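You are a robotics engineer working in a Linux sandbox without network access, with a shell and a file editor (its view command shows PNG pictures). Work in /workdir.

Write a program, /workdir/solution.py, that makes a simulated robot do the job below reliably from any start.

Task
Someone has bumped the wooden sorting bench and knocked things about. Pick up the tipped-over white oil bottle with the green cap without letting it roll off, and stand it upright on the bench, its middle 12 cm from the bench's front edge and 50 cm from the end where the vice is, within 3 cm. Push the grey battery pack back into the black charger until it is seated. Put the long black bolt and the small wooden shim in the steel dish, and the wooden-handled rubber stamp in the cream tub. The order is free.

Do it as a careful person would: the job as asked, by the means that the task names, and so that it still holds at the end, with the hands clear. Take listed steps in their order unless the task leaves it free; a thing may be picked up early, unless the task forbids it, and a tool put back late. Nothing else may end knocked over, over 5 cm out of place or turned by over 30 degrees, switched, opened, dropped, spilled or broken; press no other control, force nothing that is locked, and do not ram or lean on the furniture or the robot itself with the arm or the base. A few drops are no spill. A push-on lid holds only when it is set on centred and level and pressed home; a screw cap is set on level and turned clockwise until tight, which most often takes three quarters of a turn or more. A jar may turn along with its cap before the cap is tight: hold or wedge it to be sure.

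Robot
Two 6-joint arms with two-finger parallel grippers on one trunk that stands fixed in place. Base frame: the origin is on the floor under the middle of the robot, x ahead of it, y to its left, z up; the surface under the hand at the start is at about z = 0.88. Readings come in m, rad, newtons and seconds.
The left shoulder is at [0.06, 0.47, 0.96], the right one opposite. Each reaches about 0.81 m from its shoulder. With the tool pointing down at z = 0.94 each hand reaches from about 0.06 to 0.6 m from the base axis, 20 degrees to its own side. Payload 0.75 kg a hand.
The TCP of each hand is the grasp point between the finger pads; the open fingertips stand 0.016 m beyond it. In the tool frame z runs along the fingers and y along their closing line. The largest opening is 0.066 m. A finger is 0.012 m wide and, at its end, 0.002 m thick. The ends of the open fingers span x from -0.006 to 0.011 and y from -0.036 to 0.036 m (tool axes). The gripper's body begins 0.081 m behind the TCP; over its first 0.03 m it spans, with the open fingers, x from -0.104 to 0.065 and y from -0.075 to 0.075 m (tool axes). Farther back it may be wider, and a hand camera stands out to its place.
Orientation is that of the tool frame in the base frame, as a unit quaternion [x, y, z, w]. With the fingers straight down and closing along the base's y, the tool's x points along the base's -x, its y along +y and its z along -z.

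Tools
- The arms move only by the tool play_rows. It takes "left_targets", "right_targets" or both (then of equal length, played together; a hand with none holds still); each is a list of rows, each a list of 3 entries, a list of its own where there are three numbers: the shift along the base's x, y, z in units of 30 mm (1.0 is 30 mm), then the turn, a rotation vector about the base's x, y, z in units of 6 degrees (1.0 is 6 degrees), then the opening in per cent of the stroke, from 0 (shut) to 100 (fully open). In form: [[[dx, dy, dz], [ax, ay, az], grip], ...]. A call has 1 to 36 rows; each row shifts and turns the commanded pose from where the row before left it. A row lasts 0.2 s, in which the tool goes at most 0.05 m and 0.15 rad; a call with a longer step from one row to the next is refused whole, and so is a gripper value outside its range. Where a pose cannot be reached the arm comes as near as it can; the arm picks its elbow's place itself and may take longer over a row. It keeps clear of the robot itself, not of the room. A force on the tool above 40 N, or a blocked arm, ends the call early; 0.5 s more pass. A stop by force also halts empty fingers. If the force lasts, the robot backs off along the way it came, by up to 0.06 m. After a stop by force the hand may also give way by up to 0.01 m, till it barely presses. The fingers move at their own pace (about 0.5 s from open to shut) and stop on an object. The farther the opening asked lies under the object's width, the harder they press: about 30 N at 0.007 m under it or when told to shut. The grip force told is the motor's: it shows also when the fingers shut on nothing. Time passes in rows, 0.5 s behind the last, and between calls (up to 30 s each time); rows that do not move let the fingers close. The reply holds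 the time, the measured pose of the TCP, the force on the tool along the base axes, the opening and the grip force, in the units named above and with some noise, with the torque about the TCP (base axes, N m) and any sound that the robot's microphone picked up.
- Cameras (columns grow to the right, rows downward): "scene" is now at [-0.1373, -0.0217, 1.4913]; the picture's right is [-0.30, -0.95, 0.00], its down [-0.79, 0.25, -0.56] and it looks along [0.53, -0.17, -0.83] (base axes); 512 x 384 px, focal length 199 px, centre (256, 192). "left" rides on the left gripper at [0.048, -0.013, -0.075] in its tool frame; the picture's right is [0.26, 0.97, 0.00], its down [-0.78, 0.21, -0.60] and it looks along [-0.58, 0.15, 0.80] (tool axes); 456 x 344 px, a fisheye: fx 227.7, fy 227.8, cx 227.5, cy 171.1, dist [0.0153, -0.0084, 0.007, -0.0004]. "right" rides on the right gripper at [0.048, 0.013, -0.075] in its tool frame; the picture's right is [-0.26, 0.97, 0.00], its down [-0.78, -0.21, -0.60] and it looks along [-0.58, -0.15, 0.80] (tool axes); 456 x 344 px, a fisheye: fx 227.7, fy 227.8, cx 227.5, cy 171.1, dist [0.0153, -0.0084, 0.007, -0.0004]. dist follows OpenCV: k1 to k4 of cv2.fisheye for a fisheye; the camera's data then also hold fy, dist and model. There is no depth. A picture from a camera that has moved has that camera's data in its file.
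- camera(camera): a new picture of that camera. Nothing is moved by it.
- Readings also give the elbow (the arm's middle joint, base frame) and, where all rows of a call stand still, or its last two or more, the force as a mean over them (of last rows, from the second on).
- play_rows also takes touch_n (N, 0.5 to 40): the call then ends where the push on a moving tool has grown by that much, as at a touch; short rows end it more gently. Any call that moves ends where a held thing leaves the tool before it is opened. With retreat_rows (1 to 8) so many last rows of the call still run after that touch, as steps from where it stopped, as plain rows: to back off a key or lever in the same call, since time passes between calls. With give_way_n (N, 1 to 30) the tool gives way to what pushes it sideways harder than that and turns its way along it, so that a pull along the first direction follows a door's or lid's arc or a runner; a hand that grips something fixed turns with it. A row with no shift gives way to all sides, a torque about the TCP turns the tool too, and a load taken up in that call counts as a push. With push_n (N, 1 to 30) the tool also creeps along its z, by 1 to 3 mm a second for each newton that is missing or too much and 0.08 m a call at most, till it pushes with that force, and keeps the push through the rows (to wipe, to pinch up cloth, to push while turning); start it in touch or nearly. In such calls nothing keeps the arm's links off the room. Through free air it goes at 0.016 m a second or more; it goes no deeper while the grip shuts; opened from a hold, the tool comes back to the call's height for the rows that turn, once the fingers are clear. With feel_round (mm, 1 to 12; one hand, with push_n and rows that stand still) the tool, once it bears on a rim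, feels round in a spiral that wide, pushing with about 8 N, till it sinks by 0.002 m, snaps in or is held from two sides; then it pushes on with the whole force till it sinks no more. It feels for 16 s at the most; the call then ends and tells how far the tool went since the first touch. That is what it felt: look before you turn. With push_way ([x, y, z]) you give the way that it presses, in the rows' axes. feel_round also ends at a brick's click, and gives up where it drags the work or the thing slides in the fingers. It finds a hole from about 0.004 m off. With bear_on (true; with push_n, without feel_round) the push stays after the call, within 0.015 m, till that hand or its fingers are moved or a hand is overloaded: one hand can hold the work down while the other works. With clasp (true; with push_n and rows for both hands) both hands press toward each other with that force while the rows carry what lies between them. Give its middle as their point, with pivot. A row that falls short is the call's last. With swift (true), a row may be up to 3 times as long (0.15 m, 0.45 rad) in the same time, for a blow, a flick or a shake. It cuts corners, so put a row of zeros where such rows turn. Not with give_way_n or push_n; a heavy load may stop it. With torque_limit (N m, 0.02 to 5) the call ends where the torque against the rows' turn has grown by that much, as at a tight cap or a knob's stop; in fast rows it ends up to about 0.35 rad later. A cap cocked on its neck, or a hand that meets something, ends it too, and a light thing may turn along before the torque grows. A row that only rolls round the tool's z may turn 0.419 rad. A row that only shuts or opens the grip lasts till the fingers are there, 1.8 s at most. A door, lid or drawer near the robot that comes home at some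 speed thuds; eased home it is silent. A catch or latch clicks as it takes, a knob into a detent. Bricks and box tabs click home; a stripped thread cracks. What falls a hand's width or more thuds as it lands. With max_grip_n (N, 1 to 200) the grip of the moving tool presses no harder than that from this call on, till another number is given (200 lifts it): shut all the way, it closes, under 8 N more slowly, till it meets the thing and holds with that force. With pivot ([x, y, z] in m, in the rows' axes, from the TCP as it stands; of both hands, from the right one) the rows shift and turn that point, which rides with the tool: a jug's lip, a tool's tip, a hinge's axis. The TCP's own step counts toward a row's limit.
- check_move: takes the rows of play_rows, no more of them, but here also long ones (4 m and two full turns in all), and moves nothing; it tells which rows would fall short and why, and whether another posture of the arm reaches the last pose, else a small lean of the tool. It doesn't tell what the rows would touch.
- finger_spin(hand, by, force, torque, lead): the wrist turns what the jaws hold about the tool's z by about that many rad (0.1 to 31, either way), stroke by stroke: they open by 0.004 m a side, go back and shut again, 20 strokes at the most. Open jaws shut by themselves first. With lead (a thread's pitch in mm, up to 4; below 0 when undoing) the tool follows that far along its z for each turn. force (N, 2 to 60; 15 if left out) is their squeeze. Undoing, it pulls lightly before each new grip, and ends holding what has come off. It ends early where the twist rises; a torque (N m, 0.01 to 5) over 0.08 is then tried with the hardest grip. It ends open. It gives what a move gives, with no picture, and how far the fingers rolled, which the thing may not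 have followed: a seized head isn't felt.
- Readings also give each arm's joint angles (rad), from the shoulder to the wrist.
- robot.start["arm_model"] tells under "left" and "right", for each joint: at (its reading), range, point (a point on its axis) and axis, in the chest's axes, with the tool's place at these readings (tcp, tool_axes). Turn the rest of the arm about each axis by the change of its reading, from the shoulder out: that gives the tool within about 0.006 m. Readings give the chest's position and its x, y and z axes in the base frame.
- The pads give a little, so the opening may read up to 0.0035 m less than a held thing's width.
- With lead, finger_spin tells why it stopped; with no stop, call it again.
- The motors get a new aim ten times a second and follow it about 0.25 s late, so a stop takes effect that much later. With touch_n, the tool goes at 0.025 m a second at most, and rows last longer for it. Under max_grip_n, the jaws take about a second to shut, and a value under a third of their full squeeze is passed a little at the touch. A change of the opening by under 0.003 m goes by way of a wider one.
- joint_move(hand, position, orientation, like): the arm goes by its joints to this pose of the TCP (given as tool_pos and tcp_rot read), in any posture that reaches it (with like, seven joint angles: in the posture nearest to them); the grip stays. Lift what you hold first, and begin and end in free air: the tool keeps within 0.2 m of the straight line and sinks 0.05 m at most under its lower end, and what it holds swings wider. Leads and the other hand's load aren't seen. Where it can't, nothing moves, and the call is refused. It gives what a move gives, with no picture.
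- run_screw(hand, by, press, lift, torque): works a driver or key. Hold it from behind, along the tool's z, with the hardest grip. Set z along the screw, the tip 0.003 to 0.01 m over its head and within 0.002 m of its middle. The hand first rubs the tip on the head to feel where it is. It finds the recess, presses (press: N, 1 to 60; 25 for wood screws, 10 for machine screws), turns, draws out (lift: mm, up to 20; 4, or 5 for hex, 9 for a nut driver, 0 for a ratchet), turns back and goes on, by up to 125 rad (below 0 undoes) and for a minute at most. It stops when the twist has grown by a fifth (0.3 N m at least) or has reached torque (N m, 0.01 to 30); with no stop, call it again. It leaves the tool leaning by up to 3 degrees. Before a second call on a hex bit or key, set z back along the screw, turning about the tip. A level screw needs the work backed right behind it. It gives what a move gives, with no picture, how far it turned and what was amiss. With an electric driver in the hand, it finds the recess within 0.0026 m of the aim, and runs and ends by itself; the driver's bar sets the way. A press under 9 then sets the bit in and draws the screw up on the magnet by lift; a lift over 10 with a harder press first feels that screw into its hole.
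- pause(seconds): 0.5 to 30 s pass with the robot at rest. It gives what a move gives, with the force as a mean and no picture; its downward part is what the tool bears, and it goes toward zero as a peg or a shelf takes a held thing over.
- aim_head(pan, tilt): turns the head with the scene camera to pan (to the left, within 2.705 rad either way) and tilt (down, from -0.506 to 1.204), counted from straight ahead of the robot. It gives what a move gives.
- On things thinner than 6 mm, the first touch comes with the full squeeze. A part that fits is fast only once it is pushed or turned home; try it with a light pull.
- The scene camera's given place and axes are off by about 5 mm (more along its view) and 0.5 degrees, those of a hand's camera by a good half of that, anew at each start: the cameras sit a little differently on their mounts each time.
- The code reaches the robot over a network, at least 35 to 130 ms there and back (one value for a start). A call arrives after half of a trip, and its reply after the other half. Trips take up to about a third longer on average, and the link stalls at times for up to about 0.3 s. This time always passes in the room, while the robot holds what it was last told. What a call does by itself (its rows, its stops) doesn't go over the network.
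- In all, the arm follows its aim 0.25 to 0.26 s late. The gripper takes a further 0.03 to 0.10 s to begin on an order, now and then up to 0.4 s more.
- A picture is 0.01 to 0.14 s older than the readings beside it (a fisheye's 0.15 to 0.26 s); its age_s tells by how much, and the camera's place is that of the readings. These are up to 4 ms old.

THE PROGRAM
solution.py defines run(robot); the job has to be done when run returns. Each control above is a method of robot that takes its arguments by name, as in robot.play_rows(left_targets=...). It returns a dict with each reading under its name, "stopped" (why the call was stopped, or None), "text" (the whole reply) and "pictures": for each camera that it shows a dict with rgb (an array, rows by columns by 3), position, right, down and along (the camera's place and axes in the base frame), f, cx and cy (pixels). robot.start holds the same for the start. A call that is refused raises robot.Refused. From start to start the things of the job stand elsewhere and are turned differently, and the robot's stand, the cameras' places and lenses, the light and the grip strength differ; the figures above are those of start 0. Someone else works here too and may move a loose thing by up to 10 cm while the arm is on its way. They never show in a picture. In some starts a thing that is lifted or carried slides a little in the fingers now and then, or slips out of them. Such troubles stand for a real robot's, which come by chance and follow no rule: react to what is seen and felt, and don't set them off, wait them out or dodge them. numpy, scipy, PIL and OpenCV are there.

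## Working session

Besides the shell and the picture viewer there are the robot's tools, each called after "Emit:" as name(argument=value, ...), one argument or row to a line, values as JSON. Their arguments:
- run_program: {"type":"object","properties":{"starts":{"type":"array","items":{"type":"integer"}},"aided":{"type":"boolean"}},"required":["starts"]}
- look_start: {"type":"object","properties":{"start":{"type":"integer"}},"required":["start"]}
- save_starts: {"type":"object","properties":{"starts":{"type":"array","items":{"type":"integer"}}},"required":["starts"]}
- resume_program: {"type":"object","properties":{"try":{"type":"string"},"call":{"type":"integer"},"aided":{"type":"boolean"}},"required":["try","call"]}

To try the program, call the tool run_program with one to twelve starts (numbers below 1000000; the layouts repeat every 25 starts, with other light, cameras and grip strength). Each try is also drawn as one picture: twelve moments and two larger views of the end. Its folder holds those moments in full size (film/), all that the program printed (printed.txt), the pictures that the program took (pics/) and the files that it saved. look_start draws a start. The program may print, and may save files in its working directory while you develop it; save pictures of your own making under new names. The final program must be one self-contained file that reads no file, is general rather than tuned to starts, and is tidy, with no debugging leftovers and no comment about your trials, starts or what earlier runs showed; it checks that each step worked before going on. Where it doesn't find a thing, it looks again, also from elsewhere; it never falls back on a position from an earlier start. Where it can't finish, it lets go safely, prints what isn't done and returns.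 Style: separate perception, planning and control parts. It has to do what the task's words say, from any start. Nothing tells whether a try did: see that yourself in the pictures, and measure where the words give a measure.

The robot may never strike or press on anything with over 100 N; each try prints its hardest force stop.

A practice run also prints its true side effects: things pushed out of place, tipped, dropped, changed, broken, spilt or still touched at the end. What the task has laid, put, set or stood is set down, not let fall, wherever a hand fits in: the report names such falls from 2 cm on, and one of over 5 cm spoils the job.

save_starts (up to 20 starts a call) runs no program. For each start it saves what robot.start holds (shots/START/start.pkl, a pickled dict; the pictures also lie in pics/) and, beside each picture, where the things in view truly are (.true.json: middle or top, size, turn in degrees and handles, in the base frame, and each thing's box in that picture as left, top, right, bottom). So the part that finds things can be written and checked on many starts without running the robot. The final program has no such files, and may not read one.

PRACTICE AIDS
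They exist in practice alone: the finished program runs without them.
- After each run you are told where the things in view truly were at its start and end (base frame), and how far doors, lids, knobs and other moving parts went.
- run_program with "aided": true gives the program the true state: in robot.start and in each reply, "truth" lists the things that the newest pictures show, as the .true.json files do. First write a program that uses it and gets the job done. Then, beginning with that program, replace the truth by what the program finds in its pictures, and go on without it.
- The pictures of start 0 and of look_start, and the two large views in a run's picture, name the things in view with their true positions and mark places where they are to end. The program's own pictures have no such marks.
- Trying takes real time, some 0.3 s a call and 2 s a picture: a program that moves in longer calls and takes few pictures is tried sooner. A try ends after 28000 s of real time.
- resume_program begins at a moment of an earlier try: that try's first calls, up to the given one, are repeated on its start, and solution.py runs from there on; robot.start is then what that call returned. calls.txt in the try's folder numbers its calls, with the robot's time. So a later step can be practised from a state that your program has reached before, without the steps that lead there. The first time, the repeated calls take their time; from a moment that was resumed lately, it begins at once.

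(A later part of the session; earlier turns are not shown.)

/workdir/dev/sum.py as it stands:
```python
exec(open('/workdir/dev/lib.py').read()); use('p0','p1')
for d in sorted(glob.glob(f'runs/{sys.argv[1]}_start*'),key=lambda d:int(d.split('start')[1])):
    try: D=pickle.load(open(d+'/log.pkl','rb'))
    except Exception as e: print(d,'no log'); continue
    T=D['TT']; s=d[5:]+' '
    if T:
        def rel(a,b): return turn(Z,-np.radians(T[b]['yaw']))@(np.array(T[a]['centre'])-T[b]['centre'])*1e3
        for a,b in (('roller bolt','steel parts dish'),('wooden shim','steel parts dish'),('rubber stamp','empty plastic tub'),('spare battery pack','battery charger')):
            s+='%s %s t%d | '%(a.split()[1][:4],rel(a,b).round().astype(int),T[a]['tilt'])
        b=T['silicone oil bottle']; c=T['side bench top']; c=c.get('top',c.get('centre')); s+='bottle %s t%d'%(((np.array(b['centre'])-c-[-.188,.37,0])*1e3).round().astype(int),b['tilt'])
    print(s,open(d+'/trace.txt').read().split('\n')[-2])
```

Emit:
run_program(
  starts=[4,10,14,15,16,17,18],
  aided=true,
)

```text
start 4: the program ran to its end; ended at 1321 s after 592 calls; force stops 5, the hardest at 40 N; side effects: charger was pushed out of place; picture: runs/016_start4/film.png
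truly, at the start (base frame, m): battery charger middle [0.67, -0.393, 0.92], turned 67.0 degrees; roller bolt middle [0.382, -0.055, 0.884], turned -90.0 degrees; steel parts dish middle [0.535, -0.092, 0.901], turned -20.0 degrees; wooden shim middle [0.316, -0.174, 0.89], turned -115.0 degrees; silicone oil bottle middle [0.344, -0.437, 0.902], turned 2.0 degrees; side bench top top [0.538, -0.52, 0.88], turned -90.0 degrees; rubber stamp middle [0.35, -0.319, 0.919], turned -90.0 degrees; empty plastic tub middle [0.321, 0.048, 0.91], turned 152.0 degrees; lid middle [0.344, -0.494, 0.902], turned 2.0 degrees; vice jaw middle [0.233, 0.22, 0.95], slid to -0.0 (shut 0.0, open 0.08); spare battery pack middle [0.29, -0.07, 0.907], turned -90.0 degrees; vice screw bar middle [0.158, 0.22, 0.926], turned to -0.0 degrees (shut 0.0, open 200.0); parts scale middle [0.549, -0.502, 0.889], turned -91.0 degrees; battery charger cord middle [0.659, -0.282, 0.916]
truly, at the end (base frame, m): battery charger middle [0.617, -0.331, 0.908], turned 77.0 degrees; roller bolt middle [0.53, 0.004, 0.899], turned 117.0 degrees; steel parts dish middle [0.521, 0.003, 0.901], turned -23.0 degrees; wooden shim middle [0.509, 0.012, 0.904], turned -128.0 degrees; silicone oil bottle middle [0.351, -0.152, 0.941], turned -60.0 degrees; side bench top top [0.538, -0.52, 0.88], turned -90.0 degrees; rubber stamp middle [0.322, 0.05, 0.923], turned -30.0 degrees; empty plastic tub middle [0.321, 0.048, 0.91], turned 152.0 degrees; ink pad middle [0.31, -0.68, 0.888], turned -90.0 degrees; motor test switch middle [0.43, -0.8, 0.951], turned to 0.0 degrees (shut 0.0, open 60.0); parts scale tare button middle [0.462, -0.555, 0.899], slid to -0.0 (shut 0.0, open 0.002)
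truly, parts that move: vice jaw slides from 0 (shut) to 80 (open) mm: -0 at the start, -0 to -0 on the way, -0 at the end; vice screw bar turns from 0 (shut) to 200 (open) degrees: -0 at the start, -0 to -0 on the way, -0 at the end; motor test switch turns from 0 (shut) to 60 (open) degrees: 0 at the start, 0 to 0 on the way, 0 at the end; second left small parts cabinet drawer slides from 0 (shut) to 125 (open) mm: 0 at the start, 0 to 0 on the way, 0 at the end; second second small parts cabinet drawer slides from 0 (shut) to 125 (open) mm: 0 at the start, 0 to 0 on the way, 0 at the end; top left small parts cabinet drawer slides from 0 (shut) to 125 (open) mm: 0 at the start, 0 to 0 on the way, 0 at the end; top second small parts cabinet drawer slides from 0 (shut) to 125 (open) mm: 0 at the start, 0 to 0 on the way, 0 at the end; third left small parts cabinet drawer slides from 0 (shut) to 125 (open) mm: 0 at the start, 0 to 0 on the way, 0 at the end
Starting the step afresh: the dish is not where it was.
Starting the step afresh: the shim is not where it was.
Starting the step afresh: the loaded charger has moved.
Starting the step afresh: the arm stopped: stopped in row 3 (right hand): the force on the tool passed its limit at 40 N (the readings are from after the stop); the commanded pose is now the measured one.
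Starting the step afresh: there is no free way.
Starting the step afresh: the loaded charger is not where it was.
Starting the step afresh: there is no free way.
Starting the step afresh: the loaded charger is not where it was.
Starting the step afresh: the loaded charger is not where it was.
Starting the step afresh: the fingers shut to 0 mm on the loaded charger.
Not done: the charger laid back as it was found.

start 10: the program ran to its end; ended at 557 s after 240 calls; force stops 0; side effects: charger was pushed out of place; picture: runs/016_start10/film.png
truly, at the start (base frame, m): battery charger middle [0.688, -0.333, 0.92], turned 63.0 degrees; roller bolt middle [0.432, -0.005, 0.884], turned -90.0 degrees; steel parts dish middle [0.655, -0.061, 0.901], turned -48.0 degrees; wooden shim middle [0.352, -0.108, 0.89], turned -28.0 degrees; silicone oil bottle middle [0.394, -0.387, 0.902], turned 2.0 degrees; side bench top top [0.588, -0.47, 0.88], turned -90.0 degrees; rubber stamp middle [0.4, -0.27, 0.919], turned -90.0 degrees; empty plastic tub middle [0.501, 0.111, 0.91], turned 87.0 degrees; vice jaw middle [0.283, 0.27, 0.95], slid to -0.0 (shut 0.0, open 0.08); lid middle [0.394, -0.444, 0.902], turned 2.0 degrees; vice screw bar middle [0.208, 0.27, 0.926], turned to -0.0 degrees (shut 0.0, open 200.0); spare battery pack middle [0.34, -0.02, 0.907], turned -90.0 degrees; parts scale middle [0.599, -0.451, 0.889], turned -90.0 degrees; ink pad middle [0.36, -0.63, 0.888], turned -90.0 degrees
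truly, at the end (base frame, m): battery charger middle [0.69, -0.288, 0.912], turned 77.0 degrees; roller bolt middle [0.641, -0.062, 0.898], turned -37.0 degrees; steel parts dish middle [0.655, -0.061, 0.901], turned -48.0 degrees; wooden shim middle [0.66, -0.068, 0.904], turned -147.0 degrees; silicone oil bottle middle [0.399, -0.103, 0.941], turned 104.0 degrees; side bench top top [0.588, -0.47, 0.88], turned -90.0 degrees; rubber stamp middle [0.502, 0.11, 0.923], turned 179.0 degrees; empty plastic tub middle [0.501, 0.111, 0.91], turned 87.0 degrees; ink pad middle [0.36, -0.63, 0.888], turned -90.0 degrees; motor test switch middle [0.48, -0.75, 0.951], turned to 0.0 degrees (shut 0.0, open 60.0); parts scale tare button middle [0.513, -0.505, 0.899], slid to -0.0 (shut 0.0, open 0.002); vice jaw middle [0.283, 0.27, 0.95], slid to -0.0 (shut 0.0, open 0.08)
truly, parts that move: vice jaw slides from 0 (shut) to 80 (open) mm: -0 at the start, -0 to -0 on the way, -0 at the end; vice screw bar turns from 0 (shut) to 200 (open) degrees: -0 at the start, -0 to -0 on the way, -0 at the end; motor test switch turns from 0 (shut) to 60 (open) degrees: 0 at the start, 0 to 0 on the way, 0 at the end; second left small parts cabinet drawer slides from 0 (shut) to 125 (open) mm: 0 at the start, 0 to 0 on the way, 0 at the end; top left small parts cabinet drawer slides from 0 (shut) to 125 (open) mm: 0 at the start, 0 to 0 on the way, 0 at the end; second second small parts cabinet drawer slides from 0 (shut) to 125 (open) mm: 0 at the start, 0 to 0 on the way, 0 at the end; top second small parts cabinet drawer slides from 0 (shut) to 125 (open) mm: 0 at the start, 0 to 0 on the way, 0 at the end; top right small parts cabinet drawer slides from 0 (shut) to 125 (open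) mm: 0 at the start, 0 to 0 on the way, 0 at the end
Not done: the charger laid back as it was found.

start 14: the program ran to its end; ended at 498 s after 219 calls; force stops 0; side effects: none; picture: runs/016_start14/film.png
truly, at the start (base frame, m): battery charger middle [0.6, -0.238, 0.904], turned 1.0 degrees; roller bolt middle [0.382, -0.055, 0.884], turned -90.0 degrees; steel parts dish middle [0.524, -0.07, 0.901], turned -90.0 degrees; wooden shim middle [0.291, -0.289, 0.89], turned 66.0 degrees; silicone oil bottle middle [0.344, -0.437, 0.902], turned 2.0 degrees; side bench top top [0.538, -0.52, 0.88], turned -90.0 degrees; rubber stamp middle [0.35, -0.319, 0.919], turned -90.0 degrees; empty plastic tub middle [0.407, 0.093, 0.91], turned 102.0 degrees; lid middle [0.344, -0.494, 0.902], turned 2.0 degrees; vice jaw middle [0.233, 0.22, 0.95], slid to -0.0 (shut 0.0, open 0.08); spare battery pack middle [0.29, -0.07, 0.907], turned -90.0 degrees; vice screw bar middle [0.158, 0.22, 0.926], turned to -0.0 degrees (shut 0.0, open 200.0); parts scale middle [0.55, -0.5, 0.889], turned -90.0 degrees
truly, at the end (base frame, m): battery charger middle [0.599, -0.238, 0.904], turned 1.0 degrees; roller bolt middle [0.489, -0.06, 0.899], turned 125.0 degrees; steel parts dish middle [0.524, -0.07, 0.901], turned -90.0 degrees; wooden shim middle [0.527, -0.071, 0.904], turned -120.0 degrees; silicone oil bottle middle [0.351, -0.155, 0.941], turned -60.0 degrees; side bench top top [0.538, -0.52, 0.88], turned -90.0 degrees; rubber stamp middle [0.409, 0.092, 0.923], turned -134.0 degrees; empty plastic tub middle [0.407, 0.093, 0.91], turned 102.0 degrees; ink pad middle [0.31, -0.68, 0.888], turned -90.0 degrees; motor test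 switch middle [0.43, -0.8, 0.951], turned to 0.0 degrees (shut 0.0, open 60.0); parts scale tare button middle [0.464, -0.555, 0.899], slid to -0.0 (shut 0.0, open 0.002)
truly, parts that move: vice jaw slides from 0 (shut) to 80 (open) mm: -0 at the start, -0 to -0 on the way, -0 at the end; vice screw bar turns from 0 (shut) to 200 (open) degrees: -0 at the start, -0 to -0 on the way, -0 at the end; motor test switch turns from 0 (shut) to 60 (open) degrees: 0 at the start, 0 to 0 on the way, 0 at the end; second second small parts cabinet drawer slides from 0 (shut) to 125 (open) mm: 0 at the start, 0 to 0 on the way, 0 at the end; second left small parts cabinet drawer slides from 0 (shut) to 125 (open) mm: 0 at the start, 0 to 0 on the way, 0 at the end; top second small parts cabinet drawer slides from 0 (shut) to 125 (open) mm: 0 at the start, 0 to 0 on the way, 0 at the end; top left small parts cabinet drawer slides from 0 (shut) to 125 (open) mm: 0 at the start, 0 to 0 on the way, 0 at the end; third second small parts cabinet drawer slides from 0 (shut) to 125 (open) mm: 0 at the start, 0 to 0 on the way, 0 at the end

start 15: the program ran to its end; ended at 944 s after 452 calls; force stops 18, the hardest at 40 N; side effects: none; picture: runs/016_start15/film.png
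truly, at the start (base frame, m): battery charger middle [0.702, -0.166, 0.912], turned 172.0 degrees; roller bolt middle [0.482, 0.045, 0.884], turned -90.0 degrees; steel parts dish middle [0.608, -0.005, 0.901], turned 89.0 degrees; wooden shim middle [0.397, -0.092, 0.89], turned -157.0 degrees; silicone oil bottle middle [0.444, -0.337, 0.902], turned 2.0 degrees; side bench top top [0.638, -0.42, 0.88], turned -90.0 degrees; rubber stamp middle [0.45, -0.22, 0.919], turned -90.0 degrees; empty plastic tub middle [0.491, 0.172, 0.91], turned -131.0 degrees; spare battery pack middle [0.39, 0.03, 0.907], turned -90.0 degrees; vice jaw middle [0.333, 0.32, 0.95], slid to -0.0 (shut 0.0, open 0.08); vice screw bar middle [0.258, 0.32, 0.926], turned to -0.0 degrees (shut 0.0, open 200.0); ink pad middle [0.41, -0.58, 0.888], turned -90.0 degrees; motor test switch middle [0.53, -0.7, 0.951], turned to 0.0 degrees (shut 0.0, open 60.0); lid middle [0.444, -0.394, 0.902], turned 2.0 degrees
truly, at the end (base frame, m): battery charger middle [0.7, -0.166, 0.91], turned 170.0 degrees; roller bolt middle [0.594, -0.004, 0.899], turned -115.0 degrees; steel parts dish middle [0.608, -0.005, 0.901], turned 89.0 degrees; wooden shim middle [0.607, -0.001, 0.911], turned -135.0 degrees; silicone oil bottle middle [0.45, -0.055, 0.941], turned 43.0 degrees; side bench top top [0.638, -0.42, 0.88], turned -90.0 degrees; rubber stamp middle [0.49, 0.17, 0.923], turned -77.0 degrees; empty plastic tub middle [0.491, 0.172, 0.91], turned -131.0 degrees; ink pad middle [0.41, -0.58, 0.888], turned -90.0 degrees; motor test switch middle [0.53, -0.7, 0.951], turned to 0.0 degrees (shut 0.0, open 60.0); vice screw bar middle [0.258, 0.32, 0.926], turned to -0.0 degrees (shut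 0.0, open 200.0); vice jaw middle [0.333, 0.32, 0.95], slid to -0.0 (shut 0.0, open 0.08)
truly, parts that move: vice jaw slides from 0 (shut) to 80 (open) mm: -0 at the start, -0 to -0 on the way, -0 at the end; vice screw bar turns from 0 (shut) to 200 (open) degrees: -0 at the start, -0 to -0 on the way, -0 at the end; motor test switch turns from 0 (shut) to 60 (open) degrees: 0 at the start, 0 to 0 on the way, 0 at the end; top left small parts cabinet drawer slides from 0 (shut) to 125 (open) mm: 0 at the start, 0 to 0 on the way, 0 at the end; second left small parts cabinet drawer slides from 0 (shut) to 125 (open) mm: 0 at the start, 0 to 0 on the way, 0 at the end; top second small parts cabinet drawer slides from 0 (shut) to 125 (open) mm: 0 at the start, 0 to 0 on the way, 0 at the end; second second small parts cabinet drawer slides from 0 (shut) to 125 (open) mm: 0 at the start, 0 to 0 on the way, 0 at the end; left side bench drawer slides from 0 (shut) to 385 (open) mm: 0 at the start, 0 to 0 on the way, 0 at the end
A look is left out: the arm stopped: stopped in row 4 (right hand): the force on the tool passed its limit at 40 N (the readings are from after the stop); the commanded pose is now the measured one.
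Starting the step afresh: the arm stopped: stopped in row 4 (right hand): the force on the tool passed its limit at 40 N (the readings are from after the stop); the commanded pose is now the measured one.
While freeing the right hand: the arm stopped: stopped in row 5 (right hand): the force on the tool passed its limit at 40 N (the readings are from after the stop); the commanded pose is now the measured one.
Starting the step afresh: the arm stopped: stopped in row 6 (right hand): the force on the tool passed its limit at 40 N (the readings are from after the stop); the commanded pose is now the measured one.
Starting the step afresh: the arm stopped: stopped in row 8 (right hand): the held thing left the tool; the commanded pose is now the measured one.
While freeing the right hand: the bottle is no longer between the fingers.

start 16: the program ran to its end; ended at 522 s after 222 calls; force stops 0; side effects: none; picture: runs/016_start16/film.png
truly, at the start (base frame, m): battery charger middle [0.595, -0.327, 0.904], turned -121.0 degrees; roller bolt middle [0.382, -0.055, 0.884], turned -90.0 degrees; steel parts dish middle [0.604, -0.052, 0.901], turned -54.0 degrees; wooden shim middle [0.329, -0.178, 0.89], turned -153.0 degrees; silicone oil bottle middle [0.344, -0.437, 0.902], turned 2.0 degrees; side bench top top [0.538, -0.52, 0.88], turned -90.0 degrees; rubber stamp middle [0.35, -0.32, 0.919], turned -90.0 degrees; empty plastic tub middle [0.319, 0.047, 0.91], turned 154.0 degrees; lid middle [0.344, -0.494, 0.902], turned 2.0 degrees; vice jaw middle [0.233, 0.22, 0.95], slid to -0.0 (shut 0.0, open 0.08); spare battery pack middle [0.29, -0.07, 0.907], turned -90.0 degrees; vice screw bar middle [0.158, 0.22, 0.926], turned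 to -0.0 degrees (shut 0.0, open 200.0)
truly, at the end (base frame, m): battery charger middle [0.595, -0.327, 0.904], turned -121.0 degrees; roller bolt middle [0.57, -0.025, 0.899], turned -36.0 degrees; steel parts dish middle [0.604, -0.052, 0.901], turned -54.0 degrees; wooden shim middle [0.608, -0.062, 0.902], turned -159.0 degrees; silicone oil bottle middle [0.35, -0.154, 0.941], turned 179.0 degrees; side bench top top [0.538, -0.52, 0.88], turned -90.0 degrees; rubber stamp middle [0.318, 0.05, 0.923], turned 15.0 degrees; empty plastic tub middle [0.319, 0.047, 0.91], turned 154.0 degrees; ink pad middle [0.31, -0.68, 0.888], turned -90.0 degrees; motor test switch middle [0.43, -0.8, 0.951], turned to 0.0 degrees (shut 0.0, open 60.0); parts scale tare button middle [0.464, -0.555, 0.899], slid to -0.0 (shut 0.0, open 0.002)
truly, parts that move: vice jaw slides from 0 (shut) to 80 (open) mm: -0 at the start, -0 to -0 on the way, -0 at the end; vice screw bar turns from 0 (shut) to 200 (open) degrees: -0 at the start, -0 to -0 on the way, -0 at the end; motor test switch turns from 0 (shut) to 60 (open) degrees: 0 at the start, 0 to 0 on the way, 0 at the end; second second small parts cabinet drawer slides from 0 (shut) to 125 (open) mm: 0 at the start, 0 to 0 on the way, 0 at the end; second left small parts cabinet drawer slides from 0 (shut) to 125 (open) mm: 0 at the start, 0 to 0 on the way, 0 at the end; top second small parts cabinet drawer slides from 0 (shut) to 125 (open) mm: 0 at the start, 0 to 0 on the way, 0 at the end; top left small parts cabinet drawer slides from 0 (shut) to 125 (open) mm: 0 at the start, 0 to 0 on the way, 0 at the end; third second small parts cabinet drawer slides from 0 (shut) to 125 (open) mm: 0 at the start, 0 to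 0 on the way, 0 at the end

start 17: the program ran to its end; ended at 932 s after 449 calls; force stops 0; side effects: none; picture: runs/016_start17/film.png
truly, at the start (base frame, m): battery charger middle [0.583, -0.266, 0.904], turned -128.0 degrees; roller bolt middle [0.432, -0.005, 0.884], turned -90.0 degrees; steel parts dish middle [0.629, -0.066, 0.901], turned 72.0 degrees; wooden shim middle [0.314, -0.256, 0.89], turned -116.0 degrees; silicone oil bottle middle [0.394, -0.387, 0.902], turned 2.0 degrees; side bench top top [0.588, -0.47, 0.88], turned -90.0 degrees; rubber stamp middle [0.4, -0.27, 0.919], turned -90.0 degrees; empty plastic tub middle [0.396, 0.125, 0.91], turned -21.0 degrees; vice jaw middle [0.283, 0.27, 0.95], slid to -0.0 (shut 0.0, open 0.08); vice screw bar middle [0.208, 0.27, 0.926], turned to -0.0 degrees (shut 0.0, open 200.0); spare battery pack middle [0.34, -0.02, 0.907], turned -90.0 degrees; lid middle [0.394, -0.444, 0.902], turned 2.0 degrees
truly, at the end (base frame, m): battery charger middle [0.582, -0.266, 0.904], turned -128.0 degrees; roller bolt middle [0.582, -0.06, 0.898], turned -22.0 degrees; steel parts dish middle [0.571, -0.059, 0.901], turned 75.0 degrees; wooden shim middle [0.565, -0.057, 0.9], turned -116.0 degrees; silicone oil bottle middle [0.401, -0.104, 0.941], turned 105.0 degrees; side bench top top [0.588, -0.47, 0.88], turned -90.0 degrees; rubber stamp middle [0.398, 0.126, 0.923], turned 150.0 degrees; empty plastic tub middle [0.396, 0.125, 0.91], turned -21.0 degrees; ink pad middle [0.36, -0.63, 0.888], turned -90.0 degrees; motor test switch middle [0.48, -0.75, 0.951], turned to 0.0 degrees (shut 0.0, open 60.0); parts scale tare button middle [0.514, -0.505, 0.899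], slid to -0.0 (shut 0.0, open 0.002)
truly, parts that move: vice jaw slides from 0 (shut) to 80 (open) mm: -0 at the start, -0 to -0 on the way, -0 at the end; vice screw bar turns from 0 (shut) to 200 (open) degrees: -0 at the start, -0 to -0 on the way, -0 at the end; motor test switch turns from 0 (shut) to 60 (open) degrees: 0 at the start, 0 to 0 on the way, 0 at the end; second left small parts cabinet drawer slides from 0 (shut) to 125 (open) mm: 0 at the start, 0 to 0 on the way, 0 at the end; top left small parts cabinet drawer slides from 0 (shut) to 125 (open) mm: 0 at the start, 0 to 0 on the way, 0 at the end; second second small parts cabinet drawer slides from 0 (shut) to 125 (open) mm: 0 at the start, 0 to 0 on the way, 0 at the end; top right small parts cabinet drawer slides from 0 (shut) to 125 (open) mm: 0 at the start, 0 to 0 on the way, 0 at the end; second right small parts cabinet drawer slides from 0 (shut) to 125 (open) mm: 0 at the start, 0 to 0 on the way, 0 at the end
Starting the step afresh: the dish is not where it was.
Starting the step afresh: the socket is not felt where it is seen.
Starting the step afresh: the battery is not where it was.

start 18: the program ran to its end; ended at 542 s after 225 calls; force stops 0; side effects: none; picture: runs/016_start18/film.png
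truly, at the start (base frame, m): battery charger middle [0.659, -0.276, 0.904], turned -62.0 degrees; roller bolt middle [0.432, -0.005, 0.884], turned -90.0 degrees; steel parts dish middle [0.635, -0.046, 0.901], turned 118.0 degrees; wooden shim middle [0.406, -0.102, 0.89], turned 108.0 degrees; silicone oil bottle middle [0.394, -0.387, 0.902], turned 2.0 degrees; side bench top top [0.588, -0.47, 0.88], turned -90.0 degrees; rubber stamp middle [0.4, -0.27, 0.919], turned -90.0 degrees; empty plastic tub middle [0.464, 0.122, 0.91], turned 96.0 degrees; vice jaw middle [0.283, 0.27, 0.95], slid to -0.0 (shut 0.0, open 0.08); spare battery pack middle [0.34, -0.02, 0.907], turned -90.0 degrees; vice screw bar middle [0.208, 0.27, 0.926], turned to -0.0 degrees (shut 0.0, open 200.0); lid middle [0.394, -0.444, 0.902], turned 2.0 degrees
truly, at the end (base frame, m): battery charger middle [0.658, -0.276, 0.904], turned -63.0 degrees; roller bolt middle [0.632, -0.049, 0.898], turned -36.0 degrees; steel parts dish middle [0.635, -0.046, 0.901], turned 118.0 degrees; wooden shim middle [0.631, -0.046, 0.913], turned 28.0 degrees; silicone oil bottle middle [0.399, -0.104, 0.941], turned -31.0 degrees; side bench top top [0.588, -0.47, 0.88], turned -90.0 degrees; rubber stamp middle [0.511, 0.063, 0.923], turned -179.0 degrees; empty plastic tub middle [0.511, 0.065, 0.91], turned 94.0 degrees; ink pad middle [0.36, -0.63, 0.888], turned -90.0 degrees; motor test switch middle [0.48, -0.75, 0.951], turned to 0.0 degrees (shut 0.0, open 60.0); parts scale tare button middle [0.514, -0.505, 0.899], slid to -0.0 (shut 0.0, open 0.002); vice jaw middle [0.283, 0.27, 0.95], slid to -0.0 (shut 0.0, open 0.08)
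truly, parts that move: vice jaw slides from 0 (shut) to 80 (open) mm: -0 at the start, -0 to -0 on the way, -0 at the end; vice screw bar turns from 0 (shut) to 200 (open) degrees: -0 at the start, -0 to -0 on the way, -0 at the end; motor test switch turns from 0 (shut) to 60 (open) degrees: 0 at the start, 0 to 0 on the way, 0 at the end; second left small parts cabinet drawer slides from 0 (shut) to 125 (open) mm: 0 at the start, 0 to 0 on the way, 0 at the end; top left small parts cabinet drawer slides from 0 (shut) to 125 (open) mm: 0 at the start, 0 to 0 on the way, 0 at the end; second second small parts cabinet drawer slides from 0 (shut) to 125 (open) mm: 0 at the start, 0 to 0 on the way, 0 at the end; top second small parts cabinet drawer slides from 0 (shut) to 125 (open) mm: 0 at the start, 0 to 0 on the way, 0 at the end; top right small parts cabinet drawer slides from 0 (shut) to 125 (open) mm: 0 at the start, 0 to 0 on the way, 0 at the end
Starting the step afresh: the tub is not where it was.
```

```bash
cd /workdir; python3 dev/sum.py 016; grep "!!\|LOST\|SLID\|heard" runs/016*/trace.txt | cut -c10-170
```

```text
016_start4 bolt [ 8  4 -2] t86 | shim [-15   4   3] t64 | stam [ 0 -2 13] t0 | batt [  5 135  -1] t180 | bottle [ 1 -2 61] t0 calls 592 pics 227 real 2391 t 1321.1
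016_start10 bolt [ -9 -11  -3] t86 | shim [ 9 -1  3] t0 | stam [-1 -1 13] t0 | batt [ 0 16 25] t7 | bottle [-1 -3 61] t0 calls 240 pics 86 real 1140 t 557.4
016_start14 bolt [-10 -35  -2] t86 | shim [1 3 3] t0 | stam [-1 -2 13] t0 | batt [ 0 20 23] t0 | bottle [ 1 -5 61] t0 calls 219 pics 75 real 1003 t 497.9
016_start15 bolt [ 1 14 -2] t86 | shim [ 4  1 10] t8 | stam [ 2  1 13] t0 | batt [ 0 17 25] t5 | bottle [ 0 -5 61] t0 calls 452 pics 132 real 1906 t 944.0
016_start16 bolt [-42 -12  -2] t86 | shim [10 -3  1] t76 | stam [ 2 -2 13] t0 | batt [ 0 20 23] t0 | bottle [ 0 -4 61] t0 calls 222 pics 74 real 1022 t 521.8
016_start17 bolt [  2 -11  -3] t87 | shim [ 0  6 -1] t90 | stam [ 2  2 13] t0 | batt [ 0 20 23] t0 | bottle [ 1 -4 61] t0 calls 449 pics 122 real 1950 t 931.9
016_start18 bolt [-1  4 -3] t87 | shim [ 2  4 12] t9 | stam [-2  0 13] t0 | batt [ 0 20 23] t0 | bottle [-1 -4 61] t0 calls 225 pics 82 real 1072 t 542.3
start10/trace.txt:   held stamp score 0.64 ('SLID', [-1.2, 0.1, 4.5, -0.6, 0.1, 0.4]) gap 29.8
start10/trace.txt:!!    >> probe [0. 0.] [-0.9  0.9 18.9] [-1.   0.  13.5]
start10/trace.txt:   <231 play_rows> None | ['heard: snap']
start10/trace.txt:!! Not done: the charger laid back as it was found.
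start14/trace.txt:!!    >> probe [0. 0.] [ 0.7  0.6 26.5] [-0.5 -0.6 13. ]
start14/trace.txt:   <186 play_rows> None | ['heard: snap']
start15/trace.txt:   held battery score 0.59 ('SLID', [-1.1, 0.1, 1.3, 0.6, -93.3, -0.4]) gap 44.3
start15/trace.txt:   held battery score 0.84 ('SLID', [-1.0, 0.1, 1.6, 0.2, 46.2, 0.3]) gap 45.0
start15/trace.txt:!! A look is left out: the arm stopped: stopped in row 4 (right hand): the force on the tool passed its limit at 40 N (the readings are from af
start15/trace.txt:!!    >> probe [0. 0.] [ 0.7  0.7 29.1] [ 1.9  0.7 25.5]
start15/trace.txt:!!    >> probe [0. 0.] [-0.2 -1.1 30.4] [-0.6 -0.5 22.5]
start15/trace.txt:!!    >> probe [-1.  1.] [-2.6 -1.8 28.1] [-1.7 -1.3 13.7]
start15/trace.txt:!! Starting the step afresh: the arm stopped: stopped in row 4 (right hand): the force on the tool passed its limit at 40 N (the readings are f
start15/trace.txt:!! While freeing the right hand: the arm stopped: stopped in row 5 (right hand): the force on the tool passed its limit at 40 N (the readings a
start15/trace.txt:   held battery score 0.65 ('SLID', [-4.8, 0.0, 2.8, 0.0, 0.4, 0.0]) gap 45.0
start15/trace.txt:!!    >> probe [0. 0.] [-0.2  0.5 27.5] [ 1.1  0.8 26.4]
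start15/trace.txt:!!    >> probe [ 0. -1.] [ 0.6 -2.  27.2] [ 1.4  0.4 25.8]
start15/trace.txt:!!    >> probe [-1.  -0.5] [-1.5  0.1 23.6] [-1.4 -0.8 12.7]
start15/trace.txt:!! Starting the step afresh: the arm stopped: stopped in row 6 (right hand): the force on the tool passed its limit at 40 N (the readings are f
start15/trace.txt:!!    >> probe [0. 0.] [ 0.8 -1.5 25.7] [ 1.3  0.3 24.6]
start15/trace.txt:!!    >> probe [0. 0.] [-0.1 -0.3 23.2] [-0.2 -0.7 15.9]
start15/trace.txt:   <394 play_rows> None | ['heard: snap']
start15/trace.txt:!! Starting the step afresh: the arm stopped: stopped in row 8 (right hand): the held thing left the tool; the commanded pose is now the measur
start15/trace.txt:!! While freeing the right hand: the bottle is no longer between the fingers.
start16/trace.txt:   held stamp score 0.62 ('SLID', [-1.9, -0.0, 1.8, 0.5, -1.1, 0.1]) gap 29.7
start16/trace.txt:   held battery score 0.74 ('SLID', [-1.5, 0.1, 3.7, 0.3, 0.3, 0.2]) gap 44.6
start16/trace.txt:!!    >> probe [0. 0.] [ 0.4  2.4 28. ] [-0.3  2.4 26.4]
start16/trace.txt:!!    >> probe [0. 0.] [ 0.5  0.  23.9] [ 1.5 -1.1 15.2]
start16/trace.txt:   <187 play_rows> None | ['heard: snap']
start16/trace.txt:   held bottle score 0.43 ('SLID', [2.9, 0.2, 3.6, -0.7, -38.1, 0.7]) gap 43.6
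start17/trace.txt:   look #21 corr [-0.2  0.2 -0.1  1.1  0.5  3. ] LOST dish
start17/trace.txt:!! Starting the step afresh: the dish is not where it was.
start17/trace.txt:   held shim score 0.67 ('SLID', [-0.9, 0.7, 2.9, -0.3, -83.2, 1.8]) gap 11.2
start17/trace.txt:   held battery score 0.69 ('SLID', [-1.7, 0.2, 7.7, 0.4, 0.6, 0.1]) gap 44.4
start17/trace.txt:   held battery score 0.73 ('SLID', [0.9, 0.1, 6.3, 0.3, 0.0, -0.0]) gap 44.4
start17/trace.txt:!!    >> probe [0. 0.] [-1.   0.4 24.8] [ 0.7  0.3 23.2]
start17/trace.txt:!!    >> probe [ 0. -1.] [-0.6 -0.7 25.5] [-0.1 -0.7 24.6]
start17/trace.txt:!!    >> probe [0. 2.] [ 1.1  1.7 28.4] [ 1.9  1.2 27.8]
start17/trace.txt:!!    >> probe [ 1.5 -1.5] [ 2.5 -1.5 27.6] [ 3.8 -1.5 23.4]
start17/trace.txt:!!    >> probe [-1.  2.] [-0.8  2.2 28. ] [-0.1  2.6 26.6]
start17/trace.txt:!!    >> probe [ 0.  -2.5] [-0.  -3.3 26.5] [ 3.8 -3.2 23.9]
start17/trace.txt:   held battery score 0.67 ('SLID', [-1.5, 0.1, -2.6, 0.0, 0.2, 0.1]) gap 44.4
start17/trace.txt:!!    >> probe [-2.5 -0.5] [-1.1  0.2 27.7] [ 1.7 -0.1 24.9]
start17/trace.txt:!!    >> probe [-2.5 -1.5] [-0.6 -2.  28.7] [-1.4 -1.5 28.8]
start17/trace.txt:!!    >> probe [-3.   0.5] [-3.3  0.5 28.2] [-1.4  0.5 24.5]
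start17/trace.txt:!!    >> probe [ 1. -2.] [ 1.  -2.2 28.1] [ 2.9 -3.9 28. ]
start17/trace.txt:   held battery score 0.57 ('SLID', [-0.2, 0.0, -3.1, 0.0, -0.2, 0.0]) gap 44.4
start17/trace.txt:!!    >> probe [-3.  -1.5] [-0.  -2.7 31.2] [-0.8 -4.1 30.5]
start17/trace.txt:!!    >> probe [-3.  -1.5] [-1.7 -3.7 32.3] [ 1.1 -3.3 31.5]
start17/trace.txt:!!    >> probe [-3.  -1.5] [-2.3 -1.8 32.5] [-1.9 -2.2 31.9]
start17/trace.txt:!!    >> probe [-2.5  2.5] [-1.2  3.3 28.7] [ 2.   2.8 27.8]
start17/trace.txt:!!    >> probe [3.5 1. ] [ 3.3  1.9 28.7] [ 8.4  2.  25.7]
start17/trace.txt:   held battery score 0.46 ('SLID', [-3.4, 0.1, -0.2, 0.3, 0.2, 0.1]) gap 44.5
start17/trace.txt:!!    >> probe [-3.  2.] [-0.   1.8 27. ] [ 1.3  1.2 27.2]
start17/trace.txt:!! Starting the step afresh: the socket is not felt where it is seen.
start17/trace.txt:   look #90 corr [ 0.7 -0.1 -0.7  0.  -1.   0.1] LOST battery
start17/trace.txt:!! Starting the step afresh: the battery is not where it was.
start17/trace.txt:   held battery score 0.76 ('SLID', [-1.4, 0.1, 2.7, -0.2, -0.1, -0.0]) gap 44.6
start17/trace.txt:!!    >> probe [0. 0.] [ 0.8 -1.  25.8] [ 2.6 -2.  26.3]
start17/trace.txt:!!    >> probe [0. 0.] [ 0.1  1.1 25.4] [ 1.8  1.3 25.3]
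start17/trace.txt:!!    >> probe [0. 0.] [-1.5  0.7 23.6] [-0.3  0.2 15.8]
start17/trace.txt:   <414 play_rows> None | ['heard: snap']
start17/trace.txt:   held bottle score 0.75 ('SLID', [-1.5, 0.2, 0.9, 2.1, 16.7, -2.2]) gap 43.7
start18/trace.txt:   held bolt score 0.77 ('SLID', [-1.2, -0.1, 3.2, 0.1, -0.1, -0.2]) gap 4.1
start18/trace.txt:   look #43 corr [ 0.5  0.1  0.7  2.9 -2.4 -0.2] LOST tub
start18/trace.txt:!! Starting the step afresh: the tub is not where it was.
start18/trace.txt:   held stamp score 0.63 ('SLID', [-1.4, 0.1, 3.3, -1.1, -0.5, 0.9]) gap 30.0
start18/trace.txt:!!    >> probe [0. 0.] [ 0.3  0.1 25.5] [ 0.7  0.9 12.9]
start18/trace.txt:   <191 play_rows> None | ['heard: snap']
start4/trace.txt:   look #21 corr [ 0.3 -0.5 -0.1  0.7 -1.1 -2. ] LOST dish
start4/trace.txt:!! Starting the step afresh: the dish is not where it was.
start4/trace.txt:   held bolt score 0.80 ('SLID', [1.7, 0.5, -1.7, 0.6, 198.1, 1.5]) gap 4.0
start4/trace.txt:   confirm shim LOST
start4/trace.txt:!! Starting the step afresh: the shim is not where it was.
start4/trace.txt:!!    >> probe [0. 0.] [-0.4  0.7 26. ] [ 0.2  1.1 13.9]
start4/trace.txt:   <298 play_rows> None | ['heard: snap']
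start4/trace.txt:!! Starting the step afresh: the loaded charger has moved.
start4/trace.txt:!! Starting the step afresh: the arm stopped: stopped in row 3 (right hand): the force on the tool passed its limit at 40 N (the readings are fr
start4/trace.txt:   held loaded charger score 0.64 ('SLID', [0.8, 0.1, 0.7, -0.1, 71.8, 0.7]) gap 49.4
start4/trace.txt:   held loaded charger score 0.63 ('SLID', [1.0, 0.1, -0.3, -0.3, 41.9, 0.7]) gap 49.4
start4/trace.txt:!! Starting the step afresh: there is no free way.
start4/trace.txt:   held loaded charger score 0.64 ('SLID', [5.3, -0.1, -3.2, 0.2, 187.5, 0.7]) gap 49.6
start4/trace.txt:   held loaded charger score 0.67 ('SLID', [3.2, -0.2, -2.3, 0.2, 149.5, -1.0]) gap 49.6
start4/trace.txt:   <368 play_rows> None | ['heard: pop']
start4/trace.txt:   <373 play_rows> None | ['heard: snap']
start4/trace.txt:   look #135 corr [-0.2 -0.6 -0.   0.2 -1.4 -0.7] LOST loaded charger
start4/trace.txt:!! Starting the step afresh: the loaded charger is not where it was.
start4/trace.txt:!! Starting the step afresh: there is no free way.
start4/trace.txt:   held loaded charger score 0.65 ('SLID', [3.6, -0.0, -3.4, 0.5, 139.2, -0.5]) gap 49.2
start4/trace.txt:   <410 play_rows> None | ['heard: pop']
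start4/trace.txt:   look #151 corr [ 0.1  0.1 -0.3  1.5 -3.2 -0.7] LOST loaded charger
start4/trace.txt:!! Starting the step afresh: the loaded charger is not where it was.
start4/trace.txt:   confirm loaded charger LOST
start4/trace.txt:!! Starting the step afresh: the loaded charger is not where it was.
start4/trace.txt:!! Starting the step afresh: the fingers shut to 0 mm on the loaded charger.
start4/trace.txt:!! Not done: the charger laid back as it was found.
```

```bash
cd /workdir; awk '/plan battery/{f=1} f' runs/016_start17/trace.txt | grep -v "] plan" | cut -c1-140 | head -42; echo; awk '/plan battery/{f=1} f' runs/016_start15/trace.txt | grep -v "] plan" | cut -c1-150 | head -64
```

```text
   plan battery right  cost 0.7 tilt 15 15 q2 1.34 1.00 open 66
[164 t=375] inspect charger right
   look #59 corr [ 0.1 -0.  -0.7 -0.2  0.7 -0.8]
   look #60 corr [-0.2 -0.6 -0.1 -1.1  1.5 -1.2]
   look #61 corr [ 0.4  0.7  0.2  4.5 -0.8 -1.1]
   confirm charger 0.6 mm score 0.85
[170 t=390] inspect battery right
   look #62 corr [-0.3 -0.   0.1  1.4 -1.3  0.6]
   look #63 corr [-0.1 -0.2 -0.4 -2.4  0.6  0.6]
   confirm battery 0.4 mm score 0.80
   plan battery right  cost 0.7 tilt 15 15 q2 1.34 1.01 open 66
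[174 t=399] pick right
   look #64 corr [ 0.2  0.4  1.2  1.1 -0.3  0.5] battery 0.8 (0.82)
   look #65 corr [-0.5  0.8  0.3  2.9 -1.1  1.1] battery 0.4 (0.86)
   held battery score 0.72  gap 44.4
   look #66 corr [-0.1  0.8  0.   2.3  0.4  1. ]
[184 t=418] seat charger right
[184 t=418] carry charger right
   held battery score 0.69 ('SLID', [-1.7, 0.2, 7.7, 0.4, 0.6, 0.1]) gap 44.4
   look #67 corr [ 0.1  0.1 -0.2 -0.8  1.9 -0.6] charger 0.5 (0.88)
   held battery score 0.73 ('SLID', [0.9, 0.1, 6.3, 0.3, 0.0, -0.0]) gap 44.4
   look #68 corr [ 0.3 -0.4 -0.4 -0.2  0.4  0.3] charger 0.9 (0.90)
   held battery score 0.62  gap 44.4
   look #69 corr [ 0.2  0.3 -1.  -0.8 -0.8  0.5] charger 1.1 (0.89)
   held battery score 0.55  gap 44.4
   look #70 corr [-0.1  0.9  0.1  0.3 -1.6  0.3] charger 0.1 (0.87)
   held battery score 0.60  gap 44.4
   look #71 corr [ 0.3 -0.2 -0.2 -0.5 -2.2 -0.9] charger 0.1 (0.87)
   held battery score 0.64  gap 44.4
   look #72 corr [-0.2  0.6 -0.4  1.2  1.5 -0.3] charger 0.1 (0.86)
!!    >> probe [0. 0.] [-1.   0.4 24.8] [ 0.7  0.3 23.2]
   held battery score 0.55  gap 44.4
   look #73 corr [ 0.1  0.6  0.6 -0.1 -1.3  0.5] charger 0.3 (0.82)
!!    >> probe [ 0. -1.] [-0.6 -0.7 25.5] [-0.1 -0.7 24.6]
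   held battery score 0.60  gap 44.4
   look #74 corr [ 0.3  0.7  0.3 -0.3 -1.6  0.2] charger 0.2 (0.89)
!!    >> probe [0. 2.] [ 1.1  1.7 28.4] [ 1.9  1.2 27.8]
   held battery score 0.60  gap 44.4
   look #75 corr [ 0.2  0.5 -0.8 -0.9 -0.7  0.3] charger 0.3 (0.89)
!!    >> probe [ 1.5 -1.5] [ 2.5 -1.5 27.6] [ 3.8 -1.5 23.4]
   held battery score 0.59  gap 44.4
   look #76 corr [ 0.   0.2  0.4  0.  -1.4 -0.5] charger 0.1 (0.88)

   plan battery right RELAY cost 3.3 tilt 35 39 q2 1.26 1.61 open 66
[171 t=413] inspect battery right
   look #57 corr [-0.2 -0.   0.4  1.1 -0.2 -1. ]
   look #58 corr [-0.3 -0.1  0.4 -0.5 -0.7 -0.5]
   confirm battery 1.1 mm score 0.80
   plan battery right RELAY cost 3.3 tilt 35 39 q2 1.25 1.69 open 66
[176 t=424] pick right
   look #59 corr [ 0.2 -0.1  0.4  1.9 -1.3 -1.7] battery 1.3 (0.72)
   look #60 corr [-0.3 -0.1 -0.4  0.3  0.9  0.5] battery 1.0 (0.82)
   held battery score 0.68  gap 44.3
   look #61 corr [-0.2 -0.1  0.3  2.6 -3.2  1.7]
[186 t=441] carry right
   held battery score 0.59 ('SLID', [-1.1, 0.1, 1.3, 0.6, -93.3, -0.4]) gap 44.3
   look #62 corr [-0.3  0.4 -0.2  2.2 -0.5 -0.9]
   held battery score 0.61  gap 44.3
   look #63 corr [-0.1  0.6  0.8  2.8 -3.3  0.3]
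   held battery score 0.60  gap 44.3
   look #64 corr [-0.4  0.7 -0.   0.6 -0.4  1.2]
[195 t=462] release right
   plan battery right  cost 2.4 tilt 15 57 q2 1.19 0.69 open 66
[197 t=465] inspect charger right
   look #65 corr [-0.4 -0.1 -0.1  0.6 -2.  -0.7]
   look #66 corr [-0.1 -0.8  0.1 -0.3  2.5 -2.3]
   look #67 corr [-0.5 -0.8 -0.4 -0.8 -0.4  0.8]
   confirm charger 1.3 mm score 0.73
[204 t=482] inspect battery right
   look #68 corr [-0.2 -0.7  1.1  0.7 -1.   0.7] battery 5.5 (0.56)
   look #69 corr [-0.3 -0.3  0.2  0.9 -2.8  0.1]
   confirm battery 2.5 mm score 0.70
   plan battery right  cost 2.8 tilt 15 55 q2 1.15 0.66 open 66
[208 t=490] pick right
   look #70 corr [ 0.2 -0.8  0.4  0.7 -1.  -4.7] battery 0.6 (0.69)
   look #71 corr [-0.5 -0.1  0.   0.2  0.5  0.9] battery 1.0 (0.76)
   held battery score 0.71  gap 44.7
   look #72 corr [-0.3 -0.6 -0.  -1.7 -0.  -1.5]
[217 t=502] seat charger right
[217 t=502] carry charger right
   held battery score 0.84 ('SLID', [-1.0, 0.1, 1.6, 0.2, 46.2, 0.3]) gap 45.0
   look #73 corr [-0.6  0.1 -0.4  0.8  1.4  0.6] charger 3.3 (0.59)
   <221 play_rows> stopped in row 4 (right hand): the force on the tool passed its limit at 40 N (the readings are from after the stop); the commanded
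   <222 play_rows> stopped in row 6 (right hand): the force on the tool passed its limit at 40 N (the readings are from after the stop); the commanded
   <223 play_rows> stopped in row 3 (right hand): the force on the tool passed its limit at 40 N (the readings are from after the stop); the commanded
   <224 play_rows> stopped in row 4 (right hand): the force on the tool passed its limit at 40 N (the readings are from after the stop); the commanded
!! A look is left out: the arm stopped: stopped in row 4 (right hand): the force on the tool passed its limit at 40 N (the readings are from after the
   held battery score 0.86  gap 45.0
   look #74 corr [-0.1 -0.7 -0.3 -0.3  1.2 -1.6] charger 3.3 (0.89)
   held battery score 0.86  gap 45.0
   look #75 corr [-0.5 -0.2  0.2  0.9 -0.   0.8] charger 1.1 (0.60)
   held battery score 0.83  gap 45.0
   look #76 corr [-0.4 -0.5 -0.5  0.4 -0.3  0.4] charger 0.6 (0.90)
!!    >> probe [0. 0.] [ 0.7  0.7 29.1] [ 1.9  0.7 25.5]
   held battery score 0.84  gap 45.0
   look #77 corr [-0.2 -0.1 -0.1  3.2 -1.4  1.9] charger 1.5 (0.55)
!!    >> probe [0. 0.] [-0.2 -1.1 30.4] [-0.6 -0.5 22.5]
   held battery score 0.82  gap 45.0
   look #78 corr [-0.6 -0.1  0.1  0.7 -0.3  0.7] charger 0.5 (0.64)
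!!    >> probe [-1.  1.] [-2.6 -1.8 28.1] [-1.7 -1.3 13.7]
   <256 play_rows> stopped in row 4 (right hand): the force on the tool passed its limit at 40 N (the readings are from after the stop); the commanded
!! Starting the step afresh: the arm stopped: stopped in row 4 (right hand): the force on the tool passed its limit at 40 N (the readings are from aft
[256 t=566] free_hands
[257 t=568] put_aside right
[257 t=568] carry right
   <258 play_rows> stopped in row 10 (right hand): the force on the tool passed its limit at 40 N (the readings are from after the stop); the commande
   <259 play_rows> stopped in row 4 (right hand): the force on the tool passed its limit at 40 N (the readings are from after the stop); the commanded
```

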